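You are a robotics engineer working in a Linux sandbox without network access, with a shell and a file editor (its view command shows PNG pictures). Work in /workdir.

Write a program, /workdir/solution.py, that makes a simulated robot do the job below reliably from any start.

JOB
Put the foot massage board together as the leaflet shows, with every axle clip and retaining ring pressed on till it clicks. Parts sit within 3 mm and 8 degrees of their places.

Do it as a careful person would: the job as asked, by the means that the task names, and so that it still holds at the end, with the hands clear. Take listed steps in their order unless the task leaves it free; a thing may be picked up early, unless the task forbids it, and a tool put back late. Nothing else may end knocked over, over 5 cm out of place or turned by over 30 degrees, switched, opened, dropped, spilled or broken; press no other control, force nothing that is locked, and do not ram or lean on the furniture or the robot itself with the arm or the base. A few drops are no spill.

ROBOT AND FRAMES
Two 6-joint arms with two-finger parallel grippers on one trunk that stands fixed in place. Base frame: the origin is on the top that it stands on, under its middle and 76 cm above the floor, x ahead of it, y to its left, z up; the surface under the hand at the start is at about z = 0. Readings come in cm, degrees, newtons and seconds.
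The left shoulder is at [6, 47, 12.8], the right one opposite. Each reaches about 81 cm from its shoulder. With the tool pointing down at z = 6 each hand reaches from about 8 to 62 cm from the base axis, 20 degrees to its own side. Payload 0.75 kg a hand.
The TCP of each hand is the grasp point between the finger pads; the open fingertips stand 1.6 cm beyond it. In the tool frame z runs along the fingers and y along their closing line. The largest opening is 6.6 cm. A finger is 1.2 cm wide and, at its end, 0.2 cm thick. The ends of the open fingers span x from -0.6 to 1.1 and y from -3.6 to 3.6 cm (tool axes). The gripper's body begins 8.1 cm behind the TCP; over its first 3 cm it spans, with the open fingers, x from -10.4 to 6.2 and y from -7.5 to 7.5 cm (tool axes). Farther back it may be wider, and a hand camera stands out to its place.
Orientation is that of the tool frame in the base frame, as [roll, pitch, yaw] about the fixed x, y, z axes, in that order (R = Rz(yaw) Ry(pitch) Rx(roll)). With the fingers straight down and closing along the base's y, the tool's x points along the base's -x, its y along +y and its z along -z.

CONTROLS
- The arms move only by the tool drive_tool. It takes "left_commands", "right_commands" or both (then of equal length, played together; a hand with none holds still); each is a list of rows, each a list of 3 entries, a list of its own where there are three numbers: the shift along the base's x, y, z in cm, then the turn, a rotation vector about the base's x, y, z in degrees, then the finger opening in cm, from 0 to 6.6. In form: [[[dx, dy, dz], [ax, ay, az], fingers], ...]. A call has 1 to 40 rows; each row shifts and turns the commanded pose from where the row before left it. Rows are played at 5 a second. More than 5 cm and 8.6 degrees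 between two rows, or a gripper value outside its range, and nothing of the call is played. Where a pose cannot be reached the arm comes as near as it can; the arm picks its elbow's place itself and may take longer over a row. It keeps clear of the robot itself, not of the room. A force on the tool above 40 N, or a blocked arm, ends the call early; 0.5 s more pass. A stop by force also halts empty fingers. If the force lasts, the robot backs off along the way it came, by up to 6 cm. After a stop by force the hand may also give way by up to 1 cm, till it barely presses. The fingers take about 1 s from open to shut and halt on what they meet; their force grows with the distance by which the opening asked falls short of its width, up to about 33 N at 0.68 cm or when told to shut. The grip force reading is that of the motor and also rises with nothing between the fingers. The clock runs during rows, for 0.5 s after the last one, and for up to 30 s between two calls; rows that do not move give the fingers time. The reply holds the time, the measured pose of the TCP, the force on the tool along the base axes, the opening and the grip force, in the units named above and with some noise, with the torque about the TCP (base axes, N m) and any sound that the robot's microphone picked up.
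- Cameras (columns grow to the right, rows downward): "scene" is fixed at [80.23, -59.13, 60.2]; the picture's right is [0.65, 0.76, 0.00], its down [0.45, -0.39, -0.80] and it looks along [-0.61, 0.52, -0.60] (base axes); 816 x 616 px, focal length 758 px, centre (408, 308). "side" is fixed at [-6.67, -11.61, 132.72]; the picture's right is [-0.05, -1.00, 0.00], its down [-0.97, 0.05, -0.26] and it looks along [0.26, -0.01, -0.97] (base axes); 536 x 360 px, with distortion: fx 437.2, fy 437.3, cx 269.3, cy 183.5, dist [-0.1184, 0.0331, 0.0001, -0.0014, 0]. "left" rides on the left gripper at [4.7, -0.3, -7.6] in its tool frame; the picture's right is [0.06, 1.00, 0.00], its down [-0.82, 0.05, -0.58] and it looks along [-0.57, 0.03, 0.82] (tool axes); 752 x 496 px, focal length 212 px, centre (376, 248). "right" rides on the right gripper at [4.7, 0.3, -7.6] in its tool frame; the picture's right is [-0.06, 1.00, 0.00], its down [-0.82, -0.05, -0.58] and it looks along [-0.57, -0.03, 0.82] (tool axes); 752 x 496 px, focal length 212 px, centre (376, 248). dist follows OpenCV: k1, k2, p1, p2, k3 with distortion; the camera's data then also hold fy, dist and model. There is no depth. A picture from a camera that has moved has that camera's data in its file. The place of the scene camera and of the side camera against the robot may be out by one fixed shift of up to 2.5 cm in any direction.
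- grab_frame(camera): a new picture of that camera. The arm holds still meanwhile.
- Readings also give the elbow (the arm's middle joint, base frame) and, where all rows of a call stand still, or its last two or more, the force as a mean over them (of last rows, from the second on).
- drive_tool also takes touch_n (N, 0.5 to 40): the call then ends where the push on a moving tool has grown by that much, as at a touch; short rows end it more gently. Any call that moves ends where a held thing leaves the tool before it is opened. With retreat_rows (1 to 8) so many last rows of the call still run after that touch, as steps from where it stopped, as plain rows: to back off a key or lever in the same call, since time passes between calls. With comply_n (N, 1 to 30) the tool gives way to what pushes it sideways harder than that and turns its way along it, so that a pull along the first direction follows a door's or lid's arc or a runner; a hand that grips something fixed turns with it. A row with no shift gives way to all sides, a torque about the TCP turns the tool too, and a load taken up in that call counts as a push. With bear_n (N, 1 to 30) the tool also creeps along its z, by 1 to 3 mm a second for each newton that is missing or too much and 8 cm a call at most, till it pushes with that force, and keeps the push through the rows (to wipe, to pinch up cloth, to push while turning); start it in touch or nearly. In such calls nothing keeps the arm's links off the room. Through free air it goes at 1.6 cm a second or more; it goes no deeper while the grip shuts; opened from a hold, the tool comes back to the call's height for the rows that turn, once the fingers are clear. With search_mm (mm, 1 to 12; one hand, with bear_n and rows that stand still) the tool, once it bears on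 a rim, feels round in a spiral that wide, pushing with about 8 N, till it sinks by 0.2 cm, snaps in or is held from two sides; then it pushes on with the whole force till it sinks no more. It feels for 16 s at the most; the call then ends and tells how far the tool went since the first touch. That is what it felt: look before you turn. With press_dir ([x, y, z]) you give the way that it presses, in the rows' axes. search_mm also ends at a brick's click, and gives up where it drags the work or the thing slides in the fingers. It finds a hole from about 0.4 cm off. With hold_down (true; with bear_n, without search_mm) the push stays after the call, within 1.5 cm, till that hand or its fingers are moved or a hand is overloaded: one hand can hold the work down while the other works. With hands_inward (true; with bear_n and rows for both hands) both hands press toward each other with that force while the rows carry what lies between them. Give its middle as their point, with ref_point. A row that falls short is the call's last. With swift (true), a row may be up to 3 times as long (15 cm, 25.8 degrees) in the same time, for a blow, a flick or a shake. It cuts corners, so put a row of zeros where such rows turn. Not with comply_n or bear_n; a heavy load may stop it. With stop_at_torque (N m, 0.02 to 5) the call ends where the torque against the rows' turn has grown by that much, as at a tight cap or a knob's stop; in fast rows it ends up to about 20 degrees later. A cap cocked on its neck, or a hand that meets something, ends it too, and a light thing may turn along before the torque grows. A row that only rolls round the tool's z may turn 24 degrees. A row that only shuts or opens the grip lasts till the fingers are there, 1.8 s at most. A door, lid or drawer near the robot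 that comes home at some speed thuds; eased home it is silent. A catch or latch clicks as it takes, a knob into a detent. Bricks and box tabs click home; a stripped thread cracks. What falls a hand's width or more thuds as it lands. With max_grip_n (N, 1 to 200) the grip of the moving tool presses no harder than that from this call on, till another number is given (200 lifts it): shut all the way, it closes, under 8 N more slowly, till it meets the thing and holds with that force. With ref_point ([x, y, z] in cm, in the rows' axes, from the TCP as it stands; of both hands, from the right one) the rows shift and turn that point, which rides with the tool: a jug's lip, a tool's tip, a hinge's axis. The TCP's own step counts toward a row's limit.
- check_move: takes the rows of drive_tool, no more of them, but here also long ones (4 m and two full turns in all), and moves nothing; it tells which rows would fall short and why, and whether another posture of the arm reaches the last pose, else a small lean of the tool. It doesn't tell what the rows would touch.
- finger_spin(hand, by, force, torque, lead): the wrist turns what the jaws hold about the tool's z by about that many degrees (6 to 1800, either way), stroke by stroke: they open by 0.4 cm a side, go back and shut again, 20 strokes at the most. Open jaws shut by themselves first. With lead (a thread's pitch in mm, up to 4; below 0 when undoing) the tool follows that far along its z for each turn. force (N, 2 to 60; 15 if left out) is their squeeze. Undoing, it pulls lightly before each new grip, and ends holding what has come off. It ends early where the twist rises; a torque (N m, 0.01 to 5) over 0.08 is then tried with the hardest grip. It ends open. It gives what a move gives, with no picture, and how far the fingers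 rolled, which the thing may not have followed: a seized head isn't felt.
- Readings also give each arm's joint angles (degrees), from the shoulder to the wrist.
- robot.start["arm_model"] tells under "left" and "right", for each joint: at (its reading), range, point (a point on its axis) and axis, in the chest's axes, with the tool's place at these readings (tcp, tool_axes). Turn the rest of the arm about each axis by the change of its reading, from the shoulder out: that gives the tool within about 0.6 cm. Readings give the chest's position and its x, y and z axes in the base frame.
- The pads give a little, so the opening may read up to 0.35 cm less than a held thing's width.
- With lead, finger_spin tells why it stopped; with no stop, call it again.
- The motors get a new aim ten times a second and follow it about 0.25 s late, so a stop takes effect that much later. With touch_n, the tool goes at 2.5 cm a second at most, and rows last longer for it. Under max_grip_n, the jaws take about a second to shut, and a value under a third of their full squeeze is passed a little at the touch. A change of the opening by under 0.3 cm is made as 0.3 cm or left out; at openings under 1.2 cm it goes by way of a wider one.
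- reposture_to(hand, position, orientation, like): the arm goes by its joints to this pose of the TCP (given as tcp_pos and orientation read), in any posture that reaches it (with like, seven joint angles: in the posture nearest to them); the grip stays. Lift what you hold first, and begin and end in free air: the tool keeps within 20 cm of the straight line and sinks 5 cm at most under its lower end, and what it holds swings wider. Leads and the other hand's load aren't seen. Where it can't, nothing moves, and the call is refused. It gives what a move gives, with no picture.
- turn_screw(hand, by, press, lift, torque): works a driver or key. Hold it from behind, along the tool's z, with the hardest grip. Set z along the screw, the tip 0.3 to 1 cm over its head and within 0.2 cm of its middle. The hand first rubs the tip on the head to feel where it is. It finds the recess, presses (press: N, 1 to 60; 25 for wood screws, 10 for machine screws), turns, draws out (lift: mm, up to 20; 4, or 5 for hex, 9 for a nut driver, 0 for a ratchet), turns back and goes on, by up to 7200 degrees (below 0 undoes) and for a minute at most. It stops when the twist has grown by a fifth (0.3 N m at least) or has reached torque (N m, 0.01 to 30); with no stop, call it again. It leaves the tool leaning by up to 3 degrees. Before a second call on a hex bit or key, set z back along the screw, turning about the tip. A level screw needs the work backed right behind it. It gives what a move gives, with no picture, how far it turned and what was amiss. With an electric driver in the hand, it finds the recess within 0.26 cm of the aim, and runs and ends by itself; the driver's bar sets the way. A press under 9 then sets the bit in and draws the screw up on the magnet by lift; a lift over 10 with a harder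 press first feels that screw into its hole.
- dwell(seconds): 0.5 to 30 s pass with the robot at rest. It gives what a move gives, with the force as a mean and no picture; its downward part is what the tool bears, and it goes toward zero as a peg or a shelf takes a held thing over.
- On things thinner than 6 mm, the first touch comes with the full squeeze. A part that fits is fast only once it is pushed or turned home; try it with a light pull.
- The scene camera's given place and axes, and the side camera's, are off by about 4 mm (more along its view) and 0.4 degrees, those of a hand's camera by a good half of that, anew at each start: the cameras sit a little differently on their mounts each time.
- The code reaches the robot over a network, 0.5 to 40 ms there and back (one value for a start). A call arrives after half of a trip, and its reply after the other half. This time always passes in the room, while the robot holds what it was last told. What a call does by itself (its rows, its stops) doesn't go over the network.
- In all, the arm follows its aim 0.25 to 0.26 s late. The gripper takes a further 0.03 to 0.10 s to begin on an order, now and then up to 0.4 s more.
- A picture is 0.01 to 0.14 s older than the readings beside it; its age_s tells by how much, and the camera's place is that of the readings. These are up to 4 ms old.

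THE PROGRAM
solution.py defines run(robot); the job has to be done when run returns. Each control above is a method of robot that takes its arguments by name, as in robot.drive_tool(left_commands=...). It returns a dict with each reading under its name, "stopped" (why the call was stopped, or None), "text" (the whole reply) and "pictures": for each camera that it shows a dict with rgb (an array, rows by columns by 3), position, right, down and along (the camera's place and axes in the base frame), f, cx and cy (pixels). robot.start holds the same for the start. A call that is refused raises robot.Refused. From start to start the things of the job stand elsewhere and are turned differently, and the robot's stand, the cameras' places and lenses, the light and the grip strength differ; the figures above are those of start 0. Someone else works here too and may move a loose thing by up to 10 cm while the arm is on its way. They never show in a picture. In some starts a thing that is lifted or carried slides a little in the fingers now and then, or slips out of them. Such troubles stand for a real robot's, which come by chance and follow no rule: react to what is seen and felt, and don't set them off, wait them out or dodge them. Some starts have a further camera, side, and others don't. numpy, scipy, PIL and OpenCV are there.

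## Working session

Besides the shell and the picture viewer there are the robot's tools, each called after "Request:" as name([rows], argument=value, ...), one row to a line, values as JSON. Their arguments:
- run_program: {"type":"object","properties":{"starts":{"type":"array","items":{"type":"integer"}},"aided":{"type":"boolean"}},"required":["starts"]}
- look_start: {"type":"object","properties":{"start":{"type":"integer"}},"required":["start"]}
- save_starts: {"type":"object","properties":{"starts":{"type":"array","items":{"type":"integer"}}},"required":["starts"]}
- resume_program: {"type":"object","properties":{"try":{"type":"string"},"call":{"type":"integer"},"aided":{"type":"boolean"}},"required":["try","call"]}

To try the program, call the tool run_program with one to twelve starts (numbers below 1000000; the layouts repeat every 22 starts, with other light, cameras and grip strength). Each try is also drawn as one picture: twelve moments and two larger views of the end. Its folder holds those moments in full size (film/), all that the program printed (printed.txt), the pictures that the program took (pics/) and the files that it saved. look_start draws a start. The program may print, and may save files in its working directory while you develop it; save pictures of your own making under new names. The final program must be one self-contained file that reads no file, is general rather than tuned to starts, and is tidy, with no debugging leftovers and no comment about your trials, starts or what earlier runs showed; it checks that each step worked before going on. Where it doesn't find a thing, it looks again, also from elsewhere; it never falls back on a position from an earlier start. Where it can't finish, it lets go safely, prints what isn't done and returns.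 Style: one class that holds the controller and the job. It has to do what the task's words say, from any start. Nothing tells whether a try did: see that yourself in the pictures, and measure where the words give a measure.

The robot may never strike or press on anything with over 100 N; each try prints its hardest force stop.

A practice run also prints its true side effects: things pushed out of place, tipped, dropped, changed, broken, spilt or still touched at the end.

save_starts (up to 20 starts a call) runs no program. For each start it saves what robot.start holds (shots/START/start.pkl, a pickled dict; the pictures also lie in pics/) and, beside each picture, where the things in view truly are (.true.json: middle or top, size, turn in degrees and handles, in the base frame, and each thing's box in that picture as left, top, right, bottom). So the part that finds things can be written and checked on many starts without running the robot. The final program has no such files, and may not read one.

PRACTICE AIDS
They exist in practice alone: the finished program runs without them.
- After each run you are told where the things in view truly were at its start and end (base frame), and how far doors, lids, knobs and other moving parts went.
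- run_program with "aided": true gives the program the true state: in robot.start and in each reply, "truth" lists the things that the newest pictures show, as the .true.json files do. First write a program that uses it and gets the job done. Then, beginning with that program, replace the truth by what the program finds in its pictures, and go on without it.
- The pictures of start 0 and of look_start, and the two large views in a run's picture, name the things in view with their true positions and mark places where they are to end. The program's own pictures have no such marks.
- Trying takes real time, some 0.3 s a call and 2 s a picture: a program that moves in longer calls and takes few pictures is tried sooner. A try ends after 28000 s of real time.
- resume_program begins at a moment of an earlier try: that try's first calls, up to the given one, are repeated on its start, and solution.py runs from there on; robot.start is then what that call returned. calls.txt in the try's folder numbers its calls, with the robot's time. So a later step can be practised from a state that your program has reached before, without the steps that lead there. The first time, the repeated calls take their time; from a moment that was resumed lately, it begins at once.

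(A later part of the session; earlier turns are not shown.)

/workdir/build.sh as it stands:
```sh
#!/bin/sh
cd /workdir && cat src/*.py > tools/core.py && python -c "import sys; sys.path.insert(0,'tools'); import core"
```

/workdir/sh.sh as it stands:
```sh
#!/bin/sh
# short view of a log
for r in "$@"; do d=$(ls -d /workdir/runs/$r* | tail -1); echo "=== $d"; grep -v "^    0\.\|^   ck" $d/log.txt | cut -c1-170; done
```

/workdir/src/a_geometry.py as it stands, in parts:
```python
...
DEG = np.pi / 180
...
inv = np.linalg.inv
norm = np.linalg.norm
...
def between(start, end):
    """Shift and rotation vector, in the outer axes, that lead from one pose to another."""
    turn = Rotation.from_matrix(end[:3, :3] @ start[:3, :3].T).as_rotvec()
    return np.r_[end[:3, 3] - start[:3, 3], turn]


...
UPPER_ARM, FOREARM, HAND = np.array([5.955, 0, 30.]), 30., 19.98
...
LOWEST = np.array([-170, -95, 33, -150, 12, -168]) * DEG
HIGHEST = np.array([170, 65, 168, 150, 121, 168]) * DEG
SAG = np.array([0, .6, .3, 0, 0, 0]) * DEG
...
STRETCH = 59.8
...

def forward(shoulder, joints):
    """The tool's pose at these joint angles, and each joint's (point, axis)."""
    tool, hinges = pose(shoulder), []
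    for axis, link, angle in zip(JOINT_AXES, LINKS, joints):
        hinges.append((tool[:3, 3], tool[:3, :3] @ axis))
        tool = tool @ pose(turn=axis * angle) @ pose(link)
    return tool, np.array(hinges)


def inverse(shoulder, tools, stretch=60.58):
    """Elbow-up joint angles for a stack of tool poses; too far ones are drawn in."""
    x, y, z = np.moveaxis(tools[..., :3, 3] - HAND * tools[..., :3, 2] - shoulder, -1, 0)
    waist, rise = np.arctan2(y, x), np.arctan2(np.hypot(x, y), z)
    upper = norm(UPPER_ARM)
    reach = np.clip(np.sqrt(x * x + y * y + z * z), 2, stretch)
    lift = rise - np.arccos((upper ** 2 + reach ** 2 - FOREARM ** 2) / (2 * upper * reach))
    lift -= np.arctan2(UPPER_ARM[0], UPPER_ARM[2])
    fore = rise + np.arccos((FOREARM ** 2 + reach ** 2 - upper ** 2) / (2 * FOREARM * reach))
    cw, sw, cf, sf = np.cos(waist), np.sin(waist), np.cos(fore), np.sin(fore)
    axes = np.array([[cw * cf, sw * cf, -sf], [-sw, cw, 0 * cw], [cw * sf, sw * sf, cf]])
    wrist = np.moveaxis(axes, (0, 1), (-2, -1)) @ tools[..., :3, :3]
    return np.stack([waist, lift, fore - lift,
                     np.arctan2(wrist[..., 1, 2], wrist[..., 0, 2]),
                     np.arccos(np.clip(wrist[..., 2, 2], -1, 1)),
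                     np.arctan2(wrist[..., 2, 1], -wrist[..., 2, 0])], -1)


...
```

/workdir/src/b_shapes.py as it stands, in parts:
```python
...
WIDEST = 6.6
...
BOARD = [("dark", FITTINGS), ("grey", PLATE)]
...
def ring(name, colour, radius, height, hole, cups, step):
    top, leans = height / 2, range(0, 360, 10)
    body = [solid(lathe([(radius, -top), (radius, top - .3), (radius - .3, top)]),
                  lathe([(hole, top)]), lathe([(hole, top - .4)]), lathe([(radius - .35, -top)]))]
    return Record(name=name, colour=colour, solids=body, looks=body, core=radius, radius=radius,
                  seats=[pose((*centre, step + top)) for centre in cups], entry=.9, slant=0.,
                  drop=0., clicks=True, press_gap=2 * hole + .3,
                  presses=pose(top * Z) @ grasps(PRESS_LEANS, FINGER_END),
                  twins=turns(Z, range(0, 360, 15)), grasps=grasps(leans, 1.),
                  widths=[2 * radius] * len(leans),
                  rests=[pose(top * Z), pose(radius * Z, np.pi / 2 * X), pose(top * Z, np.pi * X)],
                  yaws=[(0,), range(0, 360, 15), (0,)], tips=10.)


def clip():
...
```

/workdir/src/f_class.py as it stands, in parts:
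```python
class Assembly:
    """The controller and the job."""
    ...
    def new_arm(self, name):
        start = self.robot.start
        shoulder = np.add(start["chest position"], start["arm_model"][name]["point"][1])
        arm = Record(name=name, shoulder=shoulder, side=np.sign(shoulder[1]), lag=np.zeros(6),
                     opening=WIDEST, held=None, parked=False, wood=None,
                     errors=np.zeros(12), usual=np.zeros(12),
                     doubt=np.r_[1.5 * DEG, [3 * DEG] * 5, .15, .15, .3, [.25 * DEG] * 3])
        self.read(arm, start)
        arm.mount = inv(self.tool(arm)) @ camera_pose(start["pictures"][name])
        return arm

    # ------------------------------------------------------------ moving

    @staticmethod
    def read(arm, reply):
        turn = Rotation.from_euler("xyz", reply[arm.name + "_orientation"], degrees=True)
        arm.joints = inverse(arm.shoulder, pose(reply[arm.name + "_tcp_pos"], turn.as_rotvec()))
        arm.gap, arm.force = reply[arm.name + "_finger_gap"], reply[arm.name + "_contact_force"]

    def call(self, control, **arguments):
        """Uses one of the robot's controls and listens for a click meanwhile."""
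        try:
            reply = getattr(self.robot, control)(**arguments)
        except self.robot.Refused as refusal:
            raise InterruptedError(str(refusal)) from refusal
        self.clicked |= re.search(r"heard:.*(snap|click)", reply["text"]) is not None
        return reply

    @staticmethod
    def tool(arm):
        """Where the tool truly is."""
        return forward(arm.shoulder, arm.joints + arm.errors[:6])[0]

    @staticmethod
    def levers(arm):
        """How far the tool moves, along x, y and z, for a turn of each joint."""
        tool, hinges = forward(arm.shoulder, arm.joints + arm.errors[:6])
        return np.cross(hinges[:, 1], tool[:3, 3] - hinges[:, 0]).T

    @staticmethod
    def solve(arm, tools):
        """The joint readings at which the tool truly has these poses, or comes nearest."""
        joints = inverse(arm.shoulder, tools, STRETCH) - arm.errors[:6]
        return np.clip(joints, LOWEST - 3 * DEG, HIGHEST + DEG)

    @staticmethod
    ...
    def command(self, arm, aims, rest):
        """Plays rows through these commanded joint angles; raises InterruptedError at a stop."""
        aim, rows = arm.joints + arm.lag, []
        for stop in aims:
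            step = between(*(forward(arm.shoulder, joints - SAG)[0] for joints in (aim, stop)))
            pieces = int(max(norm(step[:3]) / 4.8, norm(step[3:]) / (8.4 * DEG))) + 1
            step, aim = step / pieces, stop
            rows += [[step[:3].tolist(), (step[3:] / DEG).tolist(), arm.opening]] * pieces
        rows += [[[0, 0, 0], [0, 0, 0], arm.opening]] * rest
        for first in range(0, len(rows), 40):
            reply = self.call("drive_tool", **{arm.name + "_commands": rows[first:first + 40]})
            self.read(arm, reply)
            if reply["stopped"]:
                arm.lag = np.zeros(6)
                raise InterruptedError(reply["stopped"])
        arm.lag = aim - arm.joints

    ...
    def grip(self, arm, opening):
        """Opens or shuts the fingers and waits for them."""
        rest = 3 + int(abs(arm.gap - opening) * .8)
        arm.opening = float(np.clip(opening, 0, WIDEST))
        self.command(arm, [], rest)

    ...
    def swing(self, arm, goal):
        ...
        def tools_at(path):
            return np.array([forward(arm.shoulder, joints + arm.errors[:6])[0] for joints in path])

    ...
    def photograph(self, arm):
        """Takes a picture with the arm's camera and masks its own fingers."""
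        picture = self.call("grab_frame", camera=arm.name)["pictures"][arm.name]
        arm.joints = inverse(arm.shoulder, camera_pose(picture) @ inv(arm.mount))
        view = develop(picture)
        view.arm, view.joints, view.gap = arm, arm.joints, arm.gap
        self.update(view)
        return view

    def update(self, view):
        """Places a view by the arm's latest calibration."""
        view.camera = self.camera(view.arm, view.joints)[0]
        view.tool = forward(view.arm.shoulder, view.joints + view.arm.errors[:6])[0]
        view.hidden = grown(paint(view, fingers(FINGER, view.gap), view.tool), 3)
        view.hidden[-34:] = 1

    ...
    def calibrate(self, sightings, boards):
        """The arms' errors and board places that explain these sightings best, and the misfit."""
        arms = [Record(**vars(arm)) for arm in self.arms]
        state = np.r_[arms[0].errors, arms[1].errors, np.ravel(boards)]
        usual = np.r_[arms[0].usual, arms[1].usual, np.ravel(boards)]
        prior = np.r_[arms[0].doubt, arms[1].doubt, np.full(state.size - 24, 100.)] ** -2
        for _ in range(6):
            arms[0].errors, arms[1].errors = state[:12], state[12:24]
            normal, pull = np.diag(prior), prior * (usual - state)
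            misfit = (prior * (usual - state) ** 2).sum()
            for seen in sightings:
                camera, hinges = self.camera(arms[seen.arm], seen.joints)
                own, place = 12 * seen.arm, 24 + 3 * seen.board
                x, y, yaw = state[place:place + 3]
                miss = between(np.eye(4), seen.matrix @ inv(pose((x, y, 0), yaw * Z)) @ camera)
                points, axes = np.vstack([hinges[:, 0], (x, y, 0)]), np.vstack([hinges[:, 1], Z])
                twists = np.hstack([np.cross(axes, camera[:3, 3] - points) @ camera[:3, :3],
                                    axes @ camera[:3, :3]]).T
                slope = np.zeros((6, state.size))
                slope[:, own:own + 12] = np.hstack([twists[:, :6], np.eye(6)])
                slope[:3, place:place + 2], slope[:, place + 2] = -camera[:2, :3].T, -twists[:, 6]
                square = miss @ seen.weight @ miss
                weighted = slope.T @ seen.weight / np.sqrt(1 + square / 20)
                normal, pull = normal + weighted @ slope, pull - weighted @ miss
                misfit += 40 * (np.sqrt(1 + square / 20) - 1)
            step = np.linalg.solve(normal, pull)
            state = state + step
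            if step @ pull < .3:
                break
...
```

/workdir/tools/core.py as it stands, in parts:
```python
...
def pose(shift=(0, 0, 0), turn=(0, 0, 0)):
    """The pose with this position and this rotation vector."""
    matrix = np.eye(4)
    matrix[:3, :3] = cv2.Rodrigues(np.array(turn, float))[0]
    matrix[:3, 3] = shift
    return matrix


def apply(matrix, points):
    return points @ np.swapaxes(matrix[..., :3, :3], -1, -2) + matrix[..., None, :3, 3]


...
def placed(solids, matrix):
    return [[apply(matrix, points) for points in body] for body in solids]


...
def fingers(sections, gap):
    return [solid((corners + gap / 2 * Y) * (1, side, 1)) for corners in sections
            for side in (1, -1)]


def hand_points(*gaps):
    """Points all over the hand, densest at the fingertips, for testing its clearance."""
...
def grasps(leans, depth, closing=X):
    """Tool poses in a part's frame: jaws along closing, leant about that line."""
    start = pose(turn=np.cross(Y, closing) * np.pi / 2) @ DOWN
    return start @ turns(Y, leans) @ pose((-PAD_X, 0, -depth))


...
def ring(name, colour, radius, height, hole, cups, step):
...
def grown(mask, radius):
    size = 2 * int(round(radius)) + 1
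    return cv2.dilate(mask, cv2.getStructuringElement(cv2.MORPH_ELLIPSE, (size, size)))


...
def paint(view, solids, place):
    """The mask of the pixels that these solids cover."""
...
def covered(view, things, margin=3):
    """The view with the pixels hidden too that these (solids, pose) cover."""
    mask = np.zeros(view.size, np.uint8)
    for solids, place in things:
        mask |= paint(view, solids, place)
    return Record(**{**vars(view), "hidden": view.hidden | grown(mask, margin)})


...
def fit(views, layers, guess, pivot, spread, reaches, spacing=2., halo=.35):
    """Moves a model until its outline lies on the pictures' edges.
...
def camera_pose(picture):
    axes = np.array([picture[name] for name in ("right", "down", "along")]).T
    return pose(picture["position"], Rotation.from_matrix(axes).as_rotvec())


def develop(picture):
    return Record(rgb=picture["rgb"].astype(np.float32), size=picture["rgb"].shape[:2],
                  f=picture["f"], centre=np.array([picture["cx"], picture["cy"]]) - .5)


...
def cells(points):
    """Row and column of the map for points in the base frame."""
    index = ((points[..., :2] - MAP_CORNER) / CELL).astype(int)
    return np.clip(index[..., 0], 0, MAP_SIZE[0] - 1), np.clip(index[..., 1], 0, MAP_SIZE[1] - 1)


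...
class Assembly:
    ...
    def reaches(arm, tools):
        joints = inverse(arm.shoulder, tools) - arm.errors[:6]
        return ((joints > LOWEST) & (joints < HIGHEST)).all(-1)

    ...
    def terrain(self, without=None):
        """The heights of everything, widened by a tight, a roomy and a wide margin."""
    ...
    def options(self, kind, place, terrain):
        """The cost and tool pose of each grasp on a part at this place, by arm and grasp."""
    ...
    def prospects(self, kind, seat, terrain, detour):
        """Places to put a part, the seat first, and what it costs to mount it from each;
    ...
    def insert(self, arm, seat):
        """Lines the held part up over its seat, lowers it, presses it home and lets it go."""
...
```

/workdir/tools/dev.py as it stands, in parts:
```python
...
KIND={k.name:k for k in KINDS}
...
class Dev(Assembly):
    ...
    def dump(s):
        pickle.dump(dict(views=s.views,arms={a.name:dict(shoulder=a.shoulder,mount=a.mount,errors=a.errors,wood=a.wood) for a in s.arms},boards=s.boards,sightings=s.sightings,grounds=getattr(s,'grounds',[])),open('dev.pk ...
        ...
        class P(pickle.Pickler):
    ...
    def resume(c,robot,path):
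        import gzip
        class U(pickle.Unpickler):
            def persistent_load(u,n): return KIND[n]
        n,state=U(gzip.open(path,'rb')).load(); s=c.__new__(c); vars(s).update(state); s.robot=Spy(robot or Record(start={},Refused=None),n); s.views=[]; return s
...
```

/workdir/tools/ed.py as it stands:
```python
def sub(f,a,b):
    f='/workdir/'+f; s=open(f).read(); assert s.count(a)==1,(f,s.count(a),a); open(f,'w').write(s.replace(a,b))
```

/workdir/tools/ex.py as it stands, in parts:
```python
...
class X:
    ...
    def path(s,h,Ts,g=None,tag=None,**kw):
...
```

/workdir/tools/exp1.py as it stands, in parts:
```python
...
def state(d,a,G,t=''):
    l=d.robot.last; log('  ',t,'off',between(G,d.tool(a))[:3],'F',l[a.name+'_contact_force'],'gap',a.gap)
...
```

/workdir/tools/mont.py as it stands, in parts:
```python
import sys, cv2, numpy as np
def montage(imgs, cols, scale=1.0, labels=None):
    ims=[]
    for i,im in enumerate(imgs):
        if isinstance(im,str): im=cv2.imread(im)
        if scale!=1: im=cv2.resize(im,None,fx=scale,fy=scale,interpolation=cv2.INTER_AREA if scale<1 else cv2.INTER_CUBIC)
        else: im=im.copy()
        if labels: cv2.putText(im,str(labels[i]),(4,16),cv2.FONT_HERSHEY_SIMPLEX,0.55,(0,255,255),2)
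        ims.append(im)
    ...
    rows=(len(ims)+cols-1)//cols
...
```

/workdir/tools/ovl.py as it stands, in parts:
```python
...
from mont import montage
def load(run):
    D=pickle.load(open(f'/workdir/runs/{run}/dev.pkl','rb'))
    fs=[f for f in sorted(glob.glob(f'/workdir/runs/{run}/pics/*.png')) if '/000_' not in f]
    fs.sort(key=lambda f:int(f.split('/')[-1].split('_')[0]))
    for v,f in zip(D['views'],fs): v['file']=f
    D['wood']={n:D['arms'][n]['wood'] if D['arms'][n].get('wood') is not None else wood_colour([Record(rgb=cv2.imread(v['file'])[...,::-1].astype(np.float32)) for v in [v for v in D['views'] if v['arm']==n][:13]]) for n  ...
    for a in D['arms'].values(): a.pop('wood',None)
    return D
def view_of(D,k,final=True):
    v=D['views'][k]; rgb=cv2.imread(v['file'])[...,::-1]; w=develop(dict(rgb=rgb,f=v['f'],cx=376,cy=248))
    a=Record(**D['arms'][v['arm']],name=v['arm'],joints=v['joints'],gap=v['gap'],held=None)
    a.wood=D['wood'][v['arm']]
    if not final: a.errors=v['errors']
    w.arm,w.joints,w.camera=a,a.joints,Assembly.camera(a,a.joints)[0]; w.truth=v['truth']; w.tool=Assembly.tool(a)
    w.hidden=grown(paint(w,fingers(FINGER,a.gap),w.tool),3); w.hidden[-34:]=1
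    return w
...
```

View /workdir/view/a.png

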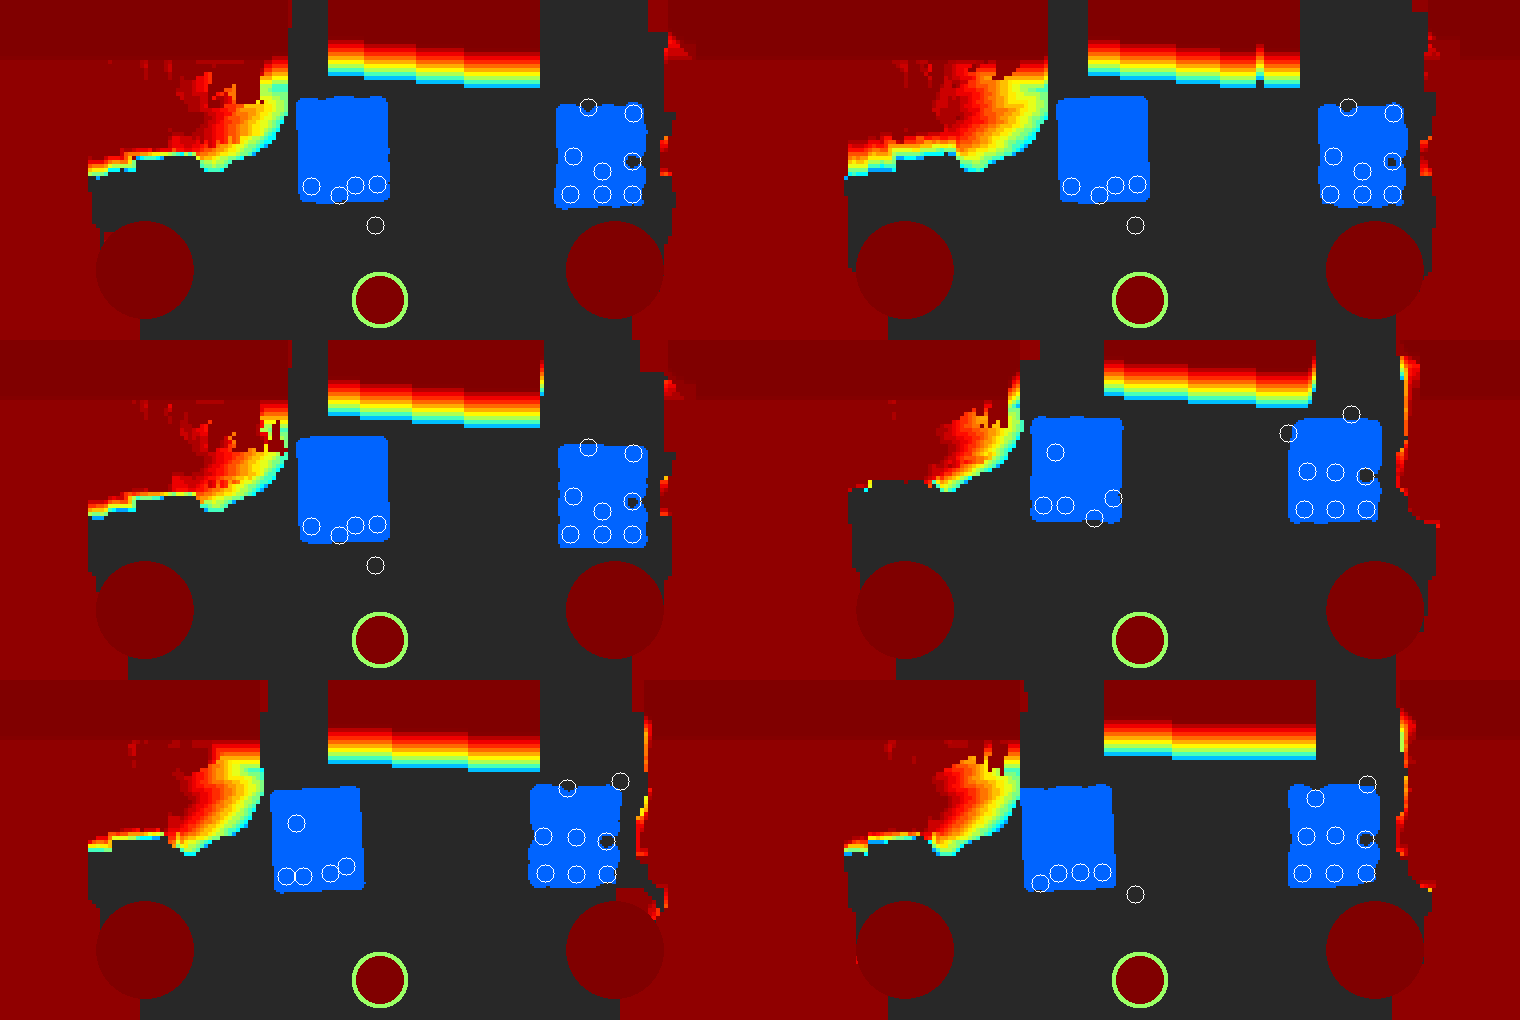

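```bash
cd /workdir && grep "small retaining ring \[" runs/022_start20/log.txt; cat > /tmp/p.py <<'E'
import sys; sys.path.insert(0,'/workdir/tools')
from ovl import *
for ck in('6_0','6_1'):
  s=Dev.resume(None,f'/workdir/runs/022_start20/ck_{ck}.pkl'); k=KINDS[6]; s.setbacks=0
  for p in s.loose:
    t=s.terrain(p); c,tools=s.options(k,p.pose,t); print(p.pose[:3,3],p.pose[2,:3],c.min(1))
    T=p.pose@k.twins@k.grasps[0]; P=apply(T,hand_points(4.3,5.2)); h=P[...,2]-t.tight[cells(P)]; print(h.min(1).round(2)); i=h.min(1).argmax(); print(P[i,h[i].argmin()],s.reaches(s.arms[1],T).sum())
  for seat in k.seats: print(s.prospects(k,seat,s.terrain(),False).onward.min(1))
E
python /tmp/p.py
```

```text
    0.72 small retaining ring [ 27.78 -50.47   1.55] up [0.01 0.01 1.  ]
    0.68 small retaining ring [ 38.53 -41.62   1.55] up [-0.01 -0.01  1.  ]
    0.74 small retaining ring [ 27.69 -50.45   1.57] up [-0.01  0.01  1.  ]
    0.70 small retaining ring [ 38.41 -41.67   1.63] up [-0.01 -0.01  1.  ]
    0.72 small retaining ring [ 38.39 -41.66   1.73] up [-0.01 -0.01  1.  ]
    0.71 small retaining ring [ 27.7  -50.41   1.61] up [0.   0.01 1.  ]
    0.75 small retaining ring [ 38.4  -41.63   1.59] up [ 0.02 -0.    1.  ]
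    0.71 small retaining ring [ 27.69 -50.39   1.62] up [-0.    0.01  1.  ]
    0.73 small retaining ring [ 27.69 -50.47   1.62] up [-0.01  0.01  1.  ]
    0.70 small retaining ring [ 38.41 -41.69   1.67] up [-0.02 -0.01  1.  ]
    0.73 small retaining ring [ 27.68 -50.47   1.54] up [-0.    0.01  1.  ]
    0.72 small retaining ring [ 27.68 -50.47   1.56] up [-0.01  0.01  1.  ]
[ 38.4  -41.63   1.59] [ 0.02 -0.    1.  ] [inf inf]
[0.04 0.04 0.04 0.05 0.06 0.07 0.07 0.06 0.05 0.04 0.04 0.04 0.04 0.04 0.04 0.05 0.06 0.07 0.07 0.06 0.05 0.04 0.04 0.04]
[ 38.04 -38.78   0.97] 22
[ 27.69 -50.39   1.62] [-0.    0.01  1.  ] [inf inf]
[ -5.32  -5.32  -5.32  -7.26  -7.85  -9.85  -7.28  -8.44 -10.45  -9.85  -3.95  -5.96  -7.96  -7.96  -6.96  -7.26  -8.84  -9.85  -7.28  -8.44 -10.44  -9.85  -5.3   -5.32]
[ 25.63 -56.8    9.55] 23
[5.82 1.45]
[3.99 0.18]
[ 27.69 -50.47   1.62] [-0.01  0.01  1.  ] [inf inf]
[ -5.28  -5.29  -5.28  -9.81 -10.41 -10.42 -10.42 -10.42 -10.43  -9.83  -5.91  -7.93  -7.93  -7.93  -6.94  -9.81 -10.41 -10.42 -10.42 -10.42 -10.43  -7.83  -5.24  -5.26]
[ 25.37 -61.75  12.26] 23
[ inf 1.75]
[2.58 0.03]
```

```bash
cd /workdir && cat tools/ed.py; cat > /tmp/e.py <<'E'
import sys,re,glob,numpy as np
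np.set_printoptions(suppress=True,precision=2,linewidth=200)
from collections import defaultdict
S=defaultdict(list)
for f in sum([glob.glob(f'/workdir/runs/{a}*/log.txt') for a in sys.argv[1:]],[]):
    i=0
    for l in open(f):
        if l.startswith(' insert'): i=0; lean=int(l.split()[3])
        m=re.search(r'held.*gap (\S+) .*ERR (\w+) \[(.*?)\]',l)
        if m:
            S[m.group(2),round(float(m.group(1))),min(i,1),lean>20].append([float(x) for x in m.group(3).split()]); i+=1
for k in sorted(S): a=np.array(S[k]); print(k,len(a),'median',np.median(a,0),'sd',a.std(0),'max',abs(a).max(0))
E
python /tmp/e.py 022
```

```text
def sub(f,a,b):
    f='/workdir/'+f; s=open(f).read(); assert s.count(a)==1,(f,s.count(a),a); open(f,'w').write(s.replace(a,b))
('blue', 4, 0, False) 5 median [ 0.02  0.02 -0.03] sd [0.06 0.03 0.09] max [0.11 0.07 0.24]
('blue', 4, 1, False) 5 median [ 0.05  0.   -0.07] sd [0.04 0.02 0.13] max [0.1  0.03 0.29]
('dark', 4, 0, False) 4 median [ 0.06  0.04 -0.08] sd [0.04 0.05 0.02] max [0.1  0.07 0.11]
('dark', 4, 0, True) 2 median [-0.07 -0.01  0.02] sd [0.02 0.03 0.01] max [0.09 0.04 0.03]
('dark', 4, 1, False) 4 median [ 0.04  0.01 -0.1 ] sd [0.04 0.04 0.01] max [0.1  0.07 0.12]
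('dark', 4, 1, True) 2 median [-0.02  0.02  0.01] sd [0.03 0.03 0.01] max [0.05 0.06 0.02]
('green', 4, 0, False) 7 median [-0.01 -0.02  0.12] sd [0.06 0.05 0.09] max [0.1  0.07 0.23]
('green', 4, 1, False) 7 median [-0.02 -0.02  0.06] sd [0.06 0.05 0.04] max [0.11 0.09 0.11]
('orange', 5, 0, False) 11 median [-0.07 -0.03  0.03] sd [0.07 0.04 0.05] max [0.15 0.06 0.13]
('orange', 5, 0, True) 1 median [-0.03  0.    0.12] sd [0. 0. 0.] max [0.03 0.   0.12]
('orange', 5, 1, False) 11 median [-0.07 -0.01  0.12] sd [0.07 0.04 0.06] max [0.19 0.07 0.24]
('orange', 5, 1, True) 1 median [-0.07  0.06  0.09] sd [0. 0. 0.] max [0.07 0.06 0.09]
('red', 3, 0, False) 18 median [-0.03 -0.03 -0.04] sd [0.11 0.08 0.16] max [0.22 0.19 0.36]
('red', 3, 0, True) 4 median [-0.01 -0.01  0.05] sd [0.02 0.03 0.05] max [0.05 0.05 0.07]
('red', 3, 1, False) 18 median [-0.07 -0.01  0.05] sd [0.11 0.05 0.16] max [0.22 0.15 0.4 ]
('red', 3, 1, True) 4 median [-0.08 -0.01  0.04] sd [0.03 0.04 0.07] max [0.12 0.06 0.1 ]
('steel', 3, 0, False) 14 median [-0.04 -0.06  0.03] sd [0.07 0.03 0.06] max [0.18 0.1  0.2 ]
('steel', 3, 1, False) 14 median [-0.04 -0.05  0.01] sd [0.07 0.04 0.07] max [0.22 0.12 0.19]
('steel', 4, 0, False) 2 median [ 0.01 -0.08 -0.04] sd [0.03 0.03 0.07] max [0.04 0.1  0.1 ]
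('steel', 4, 1, False) 2 median [-0.01 -0.09 -0.06] sd [0.03 0.04 0.06] max [0.04 0.13 0.12]
```

```bash
cd /workdir && cat > /tmp/ed1.py <<'E'
import sys; sys.path.insert(0,'/workdir/tools')
from ed import sub
sub('src/a_geometry.py','''def forward(shoulder, joints):
    """The tool's pose at these joint angles, and each joint's (point, axis)."""
    tool, hinges = pose(shoulder), []''','''def forward(shoulder, joints):
    """The tool's pose at these joint angles, and each joint's (point, axis)."""
    tool, hinges = shoulder, []''')
sub('src/a_geometry.py','''    x, y, z = np.moveaxis(tools[..., :3, 3] - HAND * tools[..., :3, 2] - shoulder, -1, 0)''','''    tools = inv(shoulder) @ tools
    x, y, z = np.moveaxis(tools[..., :3, 3] - HAND * tools[..., :3, 2], -1, 0)''')
f='src/f_class.py'
sub(f,'''        start = self.robot.start
        shoulder = np.add(start["chest position"], start["arm_model"][name]["point"][1])
        arm = Record(name=name, shoulder=shoulder, side=np.sign(shoulder[1]), lag=np.zeros(6),
                     opening=WIDEST, held=None, parked=False, wood=None,
                     errors=np.zeros(12), usual=np.zeros(12),
                     doubt=np.r_[1.5 * DEG, [3 * DEG] * 5, .15, .15, .3, [.25 * DEG] * 3])
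''','''        """An arm's state. Its errors: six joint offsets, camera shift and turn, stand's lean."""
        start = self.robot.start
        shoulder = np.add(start["chest position"], start["arm_model"][name]["point"][1])
        arm = Record(name=name, shoulder=shoulder, side=np.sign(shoulder[1]), lag=np.zeros(6),
                     opening=WIDEST, held=None, parked=False, wood=None,
                     errors=np.zeros(14), usual=np.zeros(14),
                     doubt=np.r_[1.5 * DEG, [3 * DEG] * 5, .2, .2, .3, [.3 * DEG] * 5])
''')
sub(f,'''        arm.joints = inverse(arm.shoulder, pose(reply[arm.name + "_tcp_pos"], turn.as_rotvec()))
''','''        arm.joints = inverse(pose(arm.shoulder), pose(reply[arm.name + "_tcp_pos"], turn.as_rotvec()))
''')
sub(f,'''    @staticmethod
    def tool(arm):
        """Where the tool truly is."""
        return forward(arm.shoulder, arm.joints + arm.errors[:6])[0]

    @staticmethod
    def levers(arm):
        """How far the tool moves, along x, y and z, for a turn of each joint."""
        tool, hinges = forward(arm.shoulder, arm.joints + arm.errors[:6])
        return np.cross(hinges[:, 1], tool[:3, 3] - hinges[:, 0]).T

    @staticmethod
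    def solve(arm, tools):
        """The joint readings at which the tool truly has these poses, or comes nearest."""
        joints = inverse(arm.shoulder, tools, STRETCH) - arm.errors[:6]
        return np.clip(joints, LOWEST - 3 * DEG, HIGHEST + DEG)

    @staticmethod
    def reaches(arm, tools):
        joints = inverse(arm.shoulder, tools) - arm.errors[:6]
        return ((joints > LOWEST) & (joints < HIGHEST)).all(-1)
''','''    @staticmethod
    def stand(arm):
        return pose(arm.shoulder, (*arm.errors[12:], 0))

    def posture(self, arm, joints):
        """Where the tool and the joints truly are at these readings."""
        return forward(self.stand(arm), joints + arm.errors[:6])

    def tool(self, arm):
        return self.posture(arm, arm.joints)[0]

    def levers(self, arm):
        """How far the tool moves, along x, y and z, for a turn of each joint."""
        tool, hinges = self.posture(arm, arm.joints)
        return np.cross(hinges[:, 1], tool[:3, 3] - hinges[:, 0]).T

    def solve(self, arm, tools):
        """The joint readings at which the tool truly has these poses, or comes nearest."""
        joints = inverse(self.stand(arm), tools, STRETCH) - arm.errors[:6]
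        return np.clip(joints, LOWEST - 3 * DEG, HIGHEST + DEG)

    def reaches(self, arm, tools):
        joints = inverse(self.stand(arm), tools) - arm.errors[:6]
        return ((joints > LOWEST) & (joints < HIGHEST)).all(-1)
''')
sub(f,'''between(*(forward(arm.shoulder, joints - SAG)[0] for joints in (aim, stop)))''','''between(*(forward(np.eye(4), joints - SAG)[0] for joints in (aim, stop)))''')
sub(f,'''np.array([forward(arm.shoulder, joints + arm.errors[:6])[0] for joints in path])''','''np.array([self.posture(arm, joints)[0] for joints in path])''')
sub(f,'''    @staticmethod
    def camera(arm, joints):
        tool, hinges = forward(arm.shoulder, joints + arm.errors[:6])
        return tool @ arm.mount @ pose(arm.errors[6:9], arm.errors[9:]), hinges
''','''    def camera(self, arm, joints):
        tool, hinges = self.posture(arm, joints)
        return tool @ arm.mount @ pose(arm.errors[6:9], arm.errors[9:12]), hinges
''')
sub(f,'''        picture = self.call("grab_frame", camera=arm.name)["pictures"][arm.name]
        arm.joints = inverse(arm.shoulder, camera_pose(picture) @ inv(arm.mount))
        view = develop(picture)
''','''        view = develop(self.call("grab_frame", camera=arm.name)["pictures"][arm.name])
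''')
sub(f,'''view.tool = forward(view.arm.shoulder, view.joints + view.arm.errors[:6])[0]''','''view.tool = self.posture(view.arm, view.joints)[0]''')
sub(f,'''np.full(state.size - 24, 100.)''','''np.full(state.size - 28, 100.)''')
sub(f,'''            arms[0].errors, arms[1].errors = state[:12], state[12:24]
''','''            arms[0].errors, arms[1].errors = state[:14], state[14:28]
''')
sub(f,'''own, place = 12 * seen.arm, 24 + 3 * seen.board''','''own, place = 14 * seen.arm, 28 + 3 * seen.board''')
sub(f,'''                points, axes = np.vstack([hinges[:, 0], (x, y, 0)]), np.vstack([hinges[:, 1], Z])
''','''                points = np.vstack([hinges[:, 0], hinges[:2, 0], (x, y, 0)])
                axes = np.vstack([hinges[:, 1], X, Y, Z])
''')
sub(f,'''                slope[:, own:own + 12] = np.hstack([twists[:, :6], np.eye(6)])
                slope[:3, place:place + 2], slope[:, place + 2] = -camera[:2, :3].T, -twists[:, 6]''','''                slope[:, own:own + 14] = np.hstack([twists[:, :6], np.eye(6), twists[:, 6:8]])
                slope[:3, place:place + 2], slope[:, place + 2] = -camera[:2, :3].T, -twists[:, 8]''')
sub(f,'''state[:12], state[12:24]
                self.boards, self.misfit = list(state[24:]''','''state[:14], state[14:28]
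                self.boards, self.misfit = list(state[28:]''')
sub('src/b_shapes.py','grasps=grasps(leans, 1.),','grasps=grasps(leans, 1.95 - top),')
sub('tools/ovl.py',"    for a in D['arms'].values(): a.pop('wood',None)\n","    for a in D['arms'].values(): a.pop('wood',None); a['errors']=np.r_[a['errors'],0,0][:14]\n    for v in D['views']: v['errors']=np.r_[v['errors'],0,0][:14]\n")
sub('tools/ovl.py',"Assembly.camera(a,a.joints)[0]; w.truth=v['truth']; w.tool=Assembly.tool(a)","ASM.camera(a,a.joints)[0]; w.truth=v['truth']; w.tool=ASM.tool(a)")
sub('tools/ovl.py',"def load(run):","ASM=Assembly.__new__(Assembly)\ndef load(run):")
E
python /tmp/ed1.py && ./build.sh && grep -n "forward(\|inverse(" src/*.py
cat > /tmp/h.py <<'E'
import sys; sys.path.insert(0,'/workdir/tools')
from ovl import *
from collections import defaultdict
cases=[]
for run in sys.argv[1:]:
  D=load(run)
  for k,v in enumerate(D['views']):
    if v['tag']!='insert' or not v['held'] or 'ball' in v['held'][0] or not v['truth']: continue
    w=view_of(D,k,False); kind=KIND[v['held'][0]]; grip=v['held'][1]
    T=v['truth']; b=[t for t in T if t['name']=='massage board']; c=[t for t in T if t['name']==kind.name]
    if not b or not c: continue
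    things=[(KIND[n].solids,v['board']@KIND[n].seats[i]) for n,i in v['mounted']]
    f=fit([covered(w,[(kind.solids,w.tool@grip)]+things)],BOARD,v['board'],w.camera,[.3]*3+[.6*DEG]*3,(6,4,2,2),3.)
    if f.score<.62: continue
    B=pose((*b[0]['centre'][:2],0),b[0]['yaw']*DEG*Z)
    p=min((apply(inv(w.tool)@f.pose@inv(B),np.array(t['centre']))[0] for t in c),key=lambda p:norm(p-grip[:3,3]))
    if norm(p-grip[:3,3])>.8: continue
    seat=min(kind.seats,key=lambda s:norm((f.pose@s-w.tool@grip)[:3,3]))
    cases.append(dict(run=run,k=k,kind=kind.name,grip=grip,true=p,rgb=w.rgb.astype(np.uint8),camera=inv(w.tool)@w.camera,gap=v['gap'],f=w.f,board=inv(w.tool)@f.pose,mounted=v['mounted'],lift=(w.tool@grip-f.pose@seat)[2,3]))
pickle.dump(cases,open('/tmp/held.pkl','wb')); print(len(cases))
E
python /tmp/h.py 022_start12 022_start19 022_start7 022_start20 017_start8 017_start14
```

```text
src/a_geometry.py:88:def forward(shoulder, joints):
src/a_geometry.py:97:def inverse(shoulder, tools, stretch=60.58):
src/f_class.py:30:        arm.joints = inverse(pose(arm.shoulder), pose(reply[arm.name + "_tcp_pos"], turn.as_rotvec()))
src/f_class.py:48:        return forward(self.stand(arm), joints + arm.errors[:6])
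src/f_class.py:60:        joints = inverse(self.stand(arm), tools, STRETCH) - arm.errors[:6]
src/f_class.py:64:        joints = inverse(self.stand(arm), tools) - arm.errors[:6]
src/f_class.py:71:            step = between(*(forward(np.eye(4), joints - SAG)[0] for joints in (aim, stop)))
156
```

```bash
cd /workdir && cat > /tmp/h2.py <<'E'
import sys; sys.path.insert(0,'/workdir/tools')
from ovl import *
from collections import defaultdict
cases=pickle.load(open('/tmp/held.pkl','rb'))
def mkview(c,mask):
    w=develop(dict(rgb=c['rgb'],f=c['f'],cx=376,cy=248)); w.camera=c['camera']
    w.hidden=grown(paint(w,fingers(FINGER,c['gap']),np.eye(4)),3)*np.uint8(mask); w.hidden[-34:]=1
    return w
def old(c,guess):
    k=KIND[c['kind']]; return fit([mkview(c,1)],[(k.colour,k.looks)],guess,pose(guess[:3,3]),(.3,.05,.2,2*DEG,8*DEG,2*DEG),(10,7,4,3,2,2))
def new(c,guess,extra=0.,halo=.35,spread=(.3,.05,.3,2*DEG,8*DEG,2*DEG),balls=False):
    k=KIND[c['kind']]; h=c['gap']/2+extra; g0=guess.copy(); g0[1,3]=0
    looks=placed([[np.clip(p,(-99,-h,-99),(99,h,99)) for p in body] for body in placed(k.looks,g0)],inv(g0))
    w=mkview(c,0)
    if balls: w=covered(w,[(KIND[n].solids,c['board']@KIND[n].seats[i]) for n,i in c['mounted'] if 'ball' in n],1)
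    return fit([w],[(k.colour,looks)],guess,pose(guess[:3,3]),spread,(10,7,4,3,2,2),halo=halo)
def test(name,fn,kinds=None):
    S=defaultdict(list); rng=np.random.default_rng(1)
    for c in cases:
        if kinds and KIND[c['kind']].colour not in kinds: continue
        g=c['grip'].copy(); d=rng.choice([-1,1],3)*(.12,0,.25); g[:3,3]=c['true']*(1,0,1)+d
        f=fn(c,g); e=c['true']-f.pose[:3,3]; S[KIND[c['kind']].colour,c['lift']<2.4].append(np.r_[e,e@(-.45,0,.89),e@(.89,0,.45),f.score,getattr(f,'halo',0)])
    print(name)
    for k in sorted(S): a=np.array(S[k]); print('  ',k,len(a),'mean',a.mean(0),'sd',a.std(0)[:5],'minscore %.2f'%a[:,5].min())
if __name__=='__main__':
    test('old',old); test('new',new)
E
python /tmp/h2.py
```

```text
old
   ('blue', np.False_) 14 mean [ 0.05  0.01 -0.08 -0.09  0.01  0.66 -0.06] sd [0.05 0.03 0.1  0.1  0.06] minscore 0.52
   ('dark', np.False_) 16 mean [ 0.03  0.   -0.03 -0.03  0.01  0.67  0.48] sd [0.09 0.05 0.2  0.21 0.08] minscore 0.38
   ('green', np.False_) 11 mean [-0.04 -0.    0.08  0.09 -0.    0.79 -0.19] sd [0.06 0.05 0.08 0.08 0.05] minscore 0.71
   ('green', np.True_) 11 mean [-0.02 -0.    0.04  0.05  0.01  0.68 -0.19] sd [0.06 0.05 0.09 0.09 0.06] minscore 0.59
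   ('orange', np.False_) 16 mean [-0.06 -0.02  0.07  0.09 -0.02  0.94 -0.43] sd [0.06 0.05 0.06 0.07 0.05] minscore 0.89
   ('orange', np.True_) 16 mean [-0.07 -0.01  0.13  0.15  0.    0.87 -0.5 ] sd [0.06 0.04 0.06 0.07 0.04] minscore 0.78
   ('red', np.False_) 36 mean [-0.03 -0.01 -0.01  0.01 -0.03  0.95 -0.22] sd [0.09 0.07 0.14 0.15 0.05] minscore 0.59
   ('red', np.True_) 36 mean [-0.06 -0.    0.02  0.05 -0.04  0.9  -0.17] sd [0.07 0.05 0.09 0.1  0.06] minscore 0.00
new
   ('blue', np.False_) 14 mean [ 0.05  0.01 -0.06 -0.08  0.01  0.65 -0.03] sd [0.05 0.03 0.09 0.09 0.04] minscore 0.55
   ('dark', np.False_) 16 mean [ 0.04  0.02 -0.   -0.02  0.03  0.62  0.55] sd [0.08 0.07 0.28 0.26 0.13] minscore 0.37
   ('green', np.False_) 11 mean [-0.05 -0.    0.1   0.11 -0.    0.77 -0.19] sd [0.05 0.05 0.07 0.07 0.05] minscore 0.69
   ('green', np.True_) 11 mean [-0.06 -0.    0.11  0.13 -0.01  0.69 -0.19] sd [0.06 0.05 0.09 0.1  0.05] minscore 0.50
   ('orange', np.False_) 16 mean [-0.07 -0.02  0.09  0.11 -0.02  0.9  -0.45] sd [0.06 0.05 0.05 0.07 0.05] minscore 0.85
   ('orange', np.True_) 16 mean [-0.07 -0.01  0.14  0.16  0.    0.85 -0.51] sd [0.06 0.04 0.06 0.08 0.04] minscore 0.73
   ('red', np.False_) 36 mean [-0.15  0.    0.19  0.24 -0.05  0.89 -0.33] sd [0.08 0.07 0.09 0.1  0.07] minscore 0.78
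   ('red', np.True_) 36 mean [-0.14  0.    0.16  0.2  -0.05  0.88 -0.2 ] sd [0.07 0.05 0.08 0.08 0.06] minscore 0.72
```

```bash
cd /workdir && cat > /tmp/h3.py <<'E'
import sys; sys.path.insert(0,'/tmp')
from h2 import *
for ex in(.03,.045): test('extra %.3f'%ex,lambda c,g:new(c,g,ex),('red',))
test('halo .15',lambda c,g:new(c,g,.04,.15),('red',))
for R,h,r,h2 in((2.55,1.70,2.15,1.33),(2.57,1.70,2.17,1.33),(2.58,1.68,2.18,1.32)):
    KIND['large retaining ring']=ring("large retaining ring", "orange", R, 1.9, h, LARGE_CUPS, 2.92); KIND['small retaining ring']=ring("small retaining ring", "green", r, 1.7, h2, SMALL_CUPS, 2.52)
    test('ring %s'%((R,h,r,h2),),lambda c,g:new(c,g,.04),('orange','green'))
test('balls',lambda c,g:new(c,g,.04,balls=True),('orange','green'))
E
python /tmp/h3.py; python - <<'E'
import json,glob
f=sorted(glob.glob('/workdir/shots/3/pics/*scene*.true.json'))[0]
for t in (lambda d:d if isinstance(d,list) else d.get('things',d))(json.load(open(f))):
    if 'ring' in t['name'] or 'clip' in t['name']: print(t['name'],t.get('size'))
E
```

```text
extra 0.030
   ('red', np.False_) 36 mean [-0.07  0.    0.05  0.08 -0.04  0.91 -0.28] sd [0.08 0.07 0.09 0.11 0.06] minscore 0.75
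   ('red', np.True_) 36 mean [-0.06  0.01  0.02  0.04 -0.04  0.9  -0.15] sd [0.06 0.05 0.09 0.09 0.05] minscore 0.73
extra 0.045
   ('red', np.False_) 36 mean [-0.03  0.   -0.02 -0.   -0.04  0.91 -0.26] sd [0.09 0.07 0.11 0.13 0.06] minscore 0.73
   ('red', np.True_) 36 mean [-0.01  0.01 -0.05 -0.04 -0.04  0.89 -0.1 ] sd [0.07 0.05 0.1  0.11 0.05] minscore 0.74
halo .15
   ('red', np.False_) 36 mean [-0.03  0.   -0.03 -0.01 -0.04  0.91 -0.12] sd [0.08 0.07 0.07 0.09 0.06] minscore 0.73
   ('red', np.True_) 36 mean [-0.02  0.01 -0.04 -0.03 -0.04  0.89 -0.06] sd [0.06 0.05 0.08 0.08 0.05] minscore 0.73
ring (2.55, 1.7, 2.15, 1.33)
   ('green', np.False_) 11 mean [-0.01 -0.    0.04  0.05  0.01  0.81  0.05] sd [0.06 0.05 0.07 0.07 0.05] minscore 0.75
   ('green', np.True_) 11 mean [-0.02  0.    0.03  0.03 -0.01  0.71  0.07] sd [0.06 0.05 0.07 0.07 0.05] minscore 0.60
   ('orange', np.False_) 16 mean [-0.04 -0.02  0.06  0.07 -0.01  0.92 -0.25] sd [0.06 0.05 0.04 0.06 0.04] minscore 0.75
   ('orange', np.True_) 16 mean [-0.05 -0.01  0.11  0.12  0.01  0.85 -0.32] sd [0.06 0.05 0.07 0.09 0.04] minscore 0.69
ring (2.57, 1.7, 2.17, 1.33)
   ('green', np.False_) 11 mean [ 0.01  0.   -0.01 -0.01  0.    0.78 -0.02] sd [0.05 0.05 0.07 0.07 0.05] minscore 0.70
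   ('green', np.True_) 11 mean [ 0.    0.   -0.02 -0.02 -0.    0.71 -0.  ] sd [0.05 0.05 0.07 0.07 0.05] minscore 0.59
   ('orange', np.False_) 16 mean [-0.01 -0.02  0.    0.01 -0.01  0.91 -0.26] sd [0.06 0.05 0.04 0.06 0.04] minscore 0.81
   ('orange', np.True_) 16 mean [-0.02 -0.01  0.06  0.06  0.01  0.86 -0.34] sd [0.06 0.04 0.06 0.08 0.04] minscore 0.71
ring (2.58, 1.68, 2.18, 1.32)
   ('green', np.False_) 11 mean [ 0.01  0.   -0.02 -0.02  0.    0.77 -0.13] sd [0.05 0.05 0.07 0.07 0.05] minscore 0.67
   ('green', np.True_) 11 mean [ 0.    0.   -0.03 -0.02 -0.01  0.69 -0.1 ] sd [0.05 0.05 0.07 0.07 0.05] minscore 0.60
   ('orange', np.False_) 16 mean [-0.01 -0.02 -0.02 -0.01 -0.02  0.9  -0.34] sd [0.06 0.05 0.06 0.07 0.04] minscore 0.84
   ('orange', np.True_) 16 mean [-0.02 -0.01  0.04  0.04  0.    0.85 -0.42] sd [0.06 0.04 0.06 0.08 0.04] minscore 0.75
balls
   ('green', np.False_) 11 mean [ 0.01  0.   -0.01 -0.02  0.01  0.76 -0.15] sd [0.05 0.04 0.07 0.07 0.05] minscore 0.67
   ('green', np.True_) 11 mean [ 0.    0.   -0.04 -0.04 -0.02  0.73 -0.06] sd [0.06 0.05 0.05 0.06 0.05] minscore 0.66
   ('orange', np.False_) 16 mean [-0.01 -0.02 -0.01 -0.01 -0.01  0.9  -0.35] sd [0.06 0.05 0.06 0.07 0.05] minscore 0.82
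   ('orange', np.True_) 16 mean [-0.01 -0.01  0.01  0.01 -0.01  0.91 -0.36] sd [0.06 0.05 0.06 0.07 0.04] minscore 0.81
axle clip [3.1, 1.4, 1.7]
axle clip [3.1, 1.4, 1.7]
axle clip [3.1, 1.4, 1.7]
axle clip [3.1, 1.4, 1.7]
large retaining ring [5.0, 5.1, 1.9]
large retaining ring [5.0, 5.1, 1.9]
small retaining ring [4.2, 4.3, 1.7]
small retaining ring [4.2, 4.3, 1.7]
```

```bash
cd /workdir && ./sh.sh 022_start20 | sed -n 72,112p; grep -A9 "press_home" runs/022_start7/log.txt | cut -c1-170 | head -12;  grep -B8 "press_home" runs/022_start7/log.txt | cut -c1-170
```

```text
 !! SETBACK the hand met something on its way down call 360
 insert right lean 1 call 362
  v111 board True 0.90 n483  epochs 5 dmisfit 33.1 [ 21.83 -20.08  15.86]
  v111 held 0.52 n35 h-0.02 [-0.01  0.01 -0.02] [-0.61  0.53  0.61] gap 2.94 TRUE [-0.13 -0.1   0.13] yaw 0 tilt 0 ERR red [ 0.05 -0.19 -0.36]
  v112 board True 0.85 n482  epochs 6 dmisfit 26.8 [ 21.85 -20.09  15.89]
  v112 held 0.00 n0 gap 2.94 TRUE [-0.13 -0.1   0.13] yaw 0 tilt 0 ERR red [ 0.11 -0.15 -0.29]
  lower left 1.49 side [1.2] push [22]
 !! SETBACK the axle clip did not go down into its seat call 374
   [call 375] heard: snap
## axle clip 1 t=598
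 lay [17.   -7.    0.83] up [0. 0. 1.] call 376
  v113 held 0.97 n62 h-0.20 [-0.01 -0.    0.03] [ 0.39 -0.71 -0.43] gap 2.94 
  lower left 0.05 side [1.9 0.9 0.9] push [5 4 5]
 pick right [16.92 -7.04  0.83] cost 1.54 lean 0 w3.1 call 385
  v114 board True 0.82 n580  epochs 6 dmisfit 12.3 
  lower left -0.02 side [1.9 1.4 0.4 0.8 0.9 1.6] push [5 4 4 5 5 0]
  v115 held 0.99 n69 h-0.73 [-0.2  -0.06 -0.05] [ 0.94 -0.39  0.01] gap 2.94 
 insert right lean 1 call 399
  v116 held 1.00 n65 h0.21 [-0.   -0.    0.12] [ 1.23 -2.29 -0.05] gap 2.94 TRUE [-0.03 -0.57  4.63] yaw 1 tilt 1 ERR red [ 0.05 -0.03 -0.08]
  v117 held 0.92 n59 h-0.19 [ 0.07  0.01 -0.13] [0.4  0.03 0.17] gap 2.94 TRUE [ 0.04 -0.69  1.93] yaw 0 tilt 4 ERR red [-0.02 -0.04  0.07]
  lower left 0.45 side [0.3 0.4 0.3 0.9] push [ 7  6 13 28]
  bottom TRUE [ 0.08 -0.18  0.43] yaw 0 tilt 3  ERR red [ 0.23 -0.02  0.03]
  press [29 13] moved [-0.    0.   -0.01] F [ 1.1 -3.4 29.3]
  v119 seated True 1.00 n104 h0.16 [ 0.03  0.07 -0.09] [ 0.1  -0.56 -0.17] TRUE [ 0.01 -0.06  0.13] yaw 0 tilt 0
 press_home call 416
  v120 board True 0.86 n368  epochs 7 dmisfit 9.7 [ 21.91 -20.16  16.02]
  lower left 0.18 side [0.6 0.7 0.9] push [ 6 14 20]
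   [call 429] heard: snap
  press [21 34  8] moved [-0.01 -0.07 -0.09] F [-0.9 -4.  34.3]
## axle clip 2 t=673
 pick left [22.71 13.66  1.82] cost 3.38 lean 20 w3.1 call 432
  lower left -0.05 side [1.2 0.6 0.  1.1 0.5 0.4] push [5 5 6 5 5 6]
  v122 held 0.95 n76 h-0.51 [-0.06 -0.03 -0.09] [ 0.67 -1.29  0.28] gap 2.97 
 insert left lean 19 call 448
  v123 held 0.94 n76 h-0.02 [-0.03  0.02  0.07] [0.68 0.19 0.78] gap 2.97 TRUE [0.07 0.78 3.23] yaw 1 tilt 2 ERR red [-0.   -0.07 -0.04]
  v124 held 0.99 n79 h-0.03 [-0.02  0.    0.02] [ 0.11 -1.52 -0.36] gap 2.97 TRUE [0.13 0.25 2.23] yaw 2 tilt 1 ERR red [-0.04 -0.07 -0.  ]
  lower left 0.15 side [1.6 1.9 1.9 1.8 1.8] push [4 4 1 2 6]
  bottom TRUE [-0.05 -0.01  0.13] yaw 2 tilt 2  ERR red [0.02 0.13 0.02]
   [call 469] heard: snap
  press [13 10 13 13 23  1] moved [ 0.01  0.02 -0.15] F [ -2.6 -11.7  22.8]
## axle clip 3 t=725
 press_home call 280
  lower left 0.07 side [0.5 0.4 0.3] push [ 5  6 11]
   [call 292] heard: snap
  press [11 17 18 20 -2] moved [-0.01  0.01 -0.1 ] F [ 2.4  7.3 20.2]
## axle clip 3 t=440
   ck 2_3 call 295
 pick left [19.33 19.8   1.58] cost 13.87 lean 39 w3.1 call 295
  lower left -0.08 side [2.1 1.1 0.3 0.3 0.3 0.7] push [4 3 6 6 6 4]
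  v63 held 0.59 n55 h-0.37 [-0.14  0.02  0.02] [-1.56  2.99 -0.12] gap 2.97 
 lay [33.   -3.    0.83] up [0. 0. 1.] call 311
  v56 held 0.95 n69 h-0.64 [-0.08 -0.04 -0.1 ] [ 0.03 -0.07  0.37] gap 2.97 
 insert right lean 9 call 252
  v57 held 0.99 n69 h-0.68 [-0.01 -0.01  0.02] [-0.41  0.09 -0.38] gap 2.95 TRUE [-0.11  0.94  4.83] yaw 0 tilt 0 ERR red [-0.11  0.02  0.07]
  v58 held 0.94 n68 h-0.75 [ 0.02  0.01 -0.03] [-0.18 -0.03 -0.06] gap 2.95 TRUE [0.1  0.34 1.93] yaw -1 tilt 1 ERR red [-0.13 -0.03  0.1 ]
  lower left 0.24 side [1.4 0.6 1.2 1.4] push [ 6  7 10 16]
  bottom TRUE [0.   0.14 0.13] yaw -1 tilt 1  ERR red [ 0.03 -0.    0.09]
  press [19 20 20 26 23 29  0] moved [ 0.01  0.01 -0.03] F [ 3.4 11.6 28.9]
  v60 seated True 0.71 n86 h-0.62 [-0.02 -0.03  0.03] [-7.17  0.33  0.02] TRUE [0.   0.04 0.13] yaw 0 tilt 0
 press_home call 280
```

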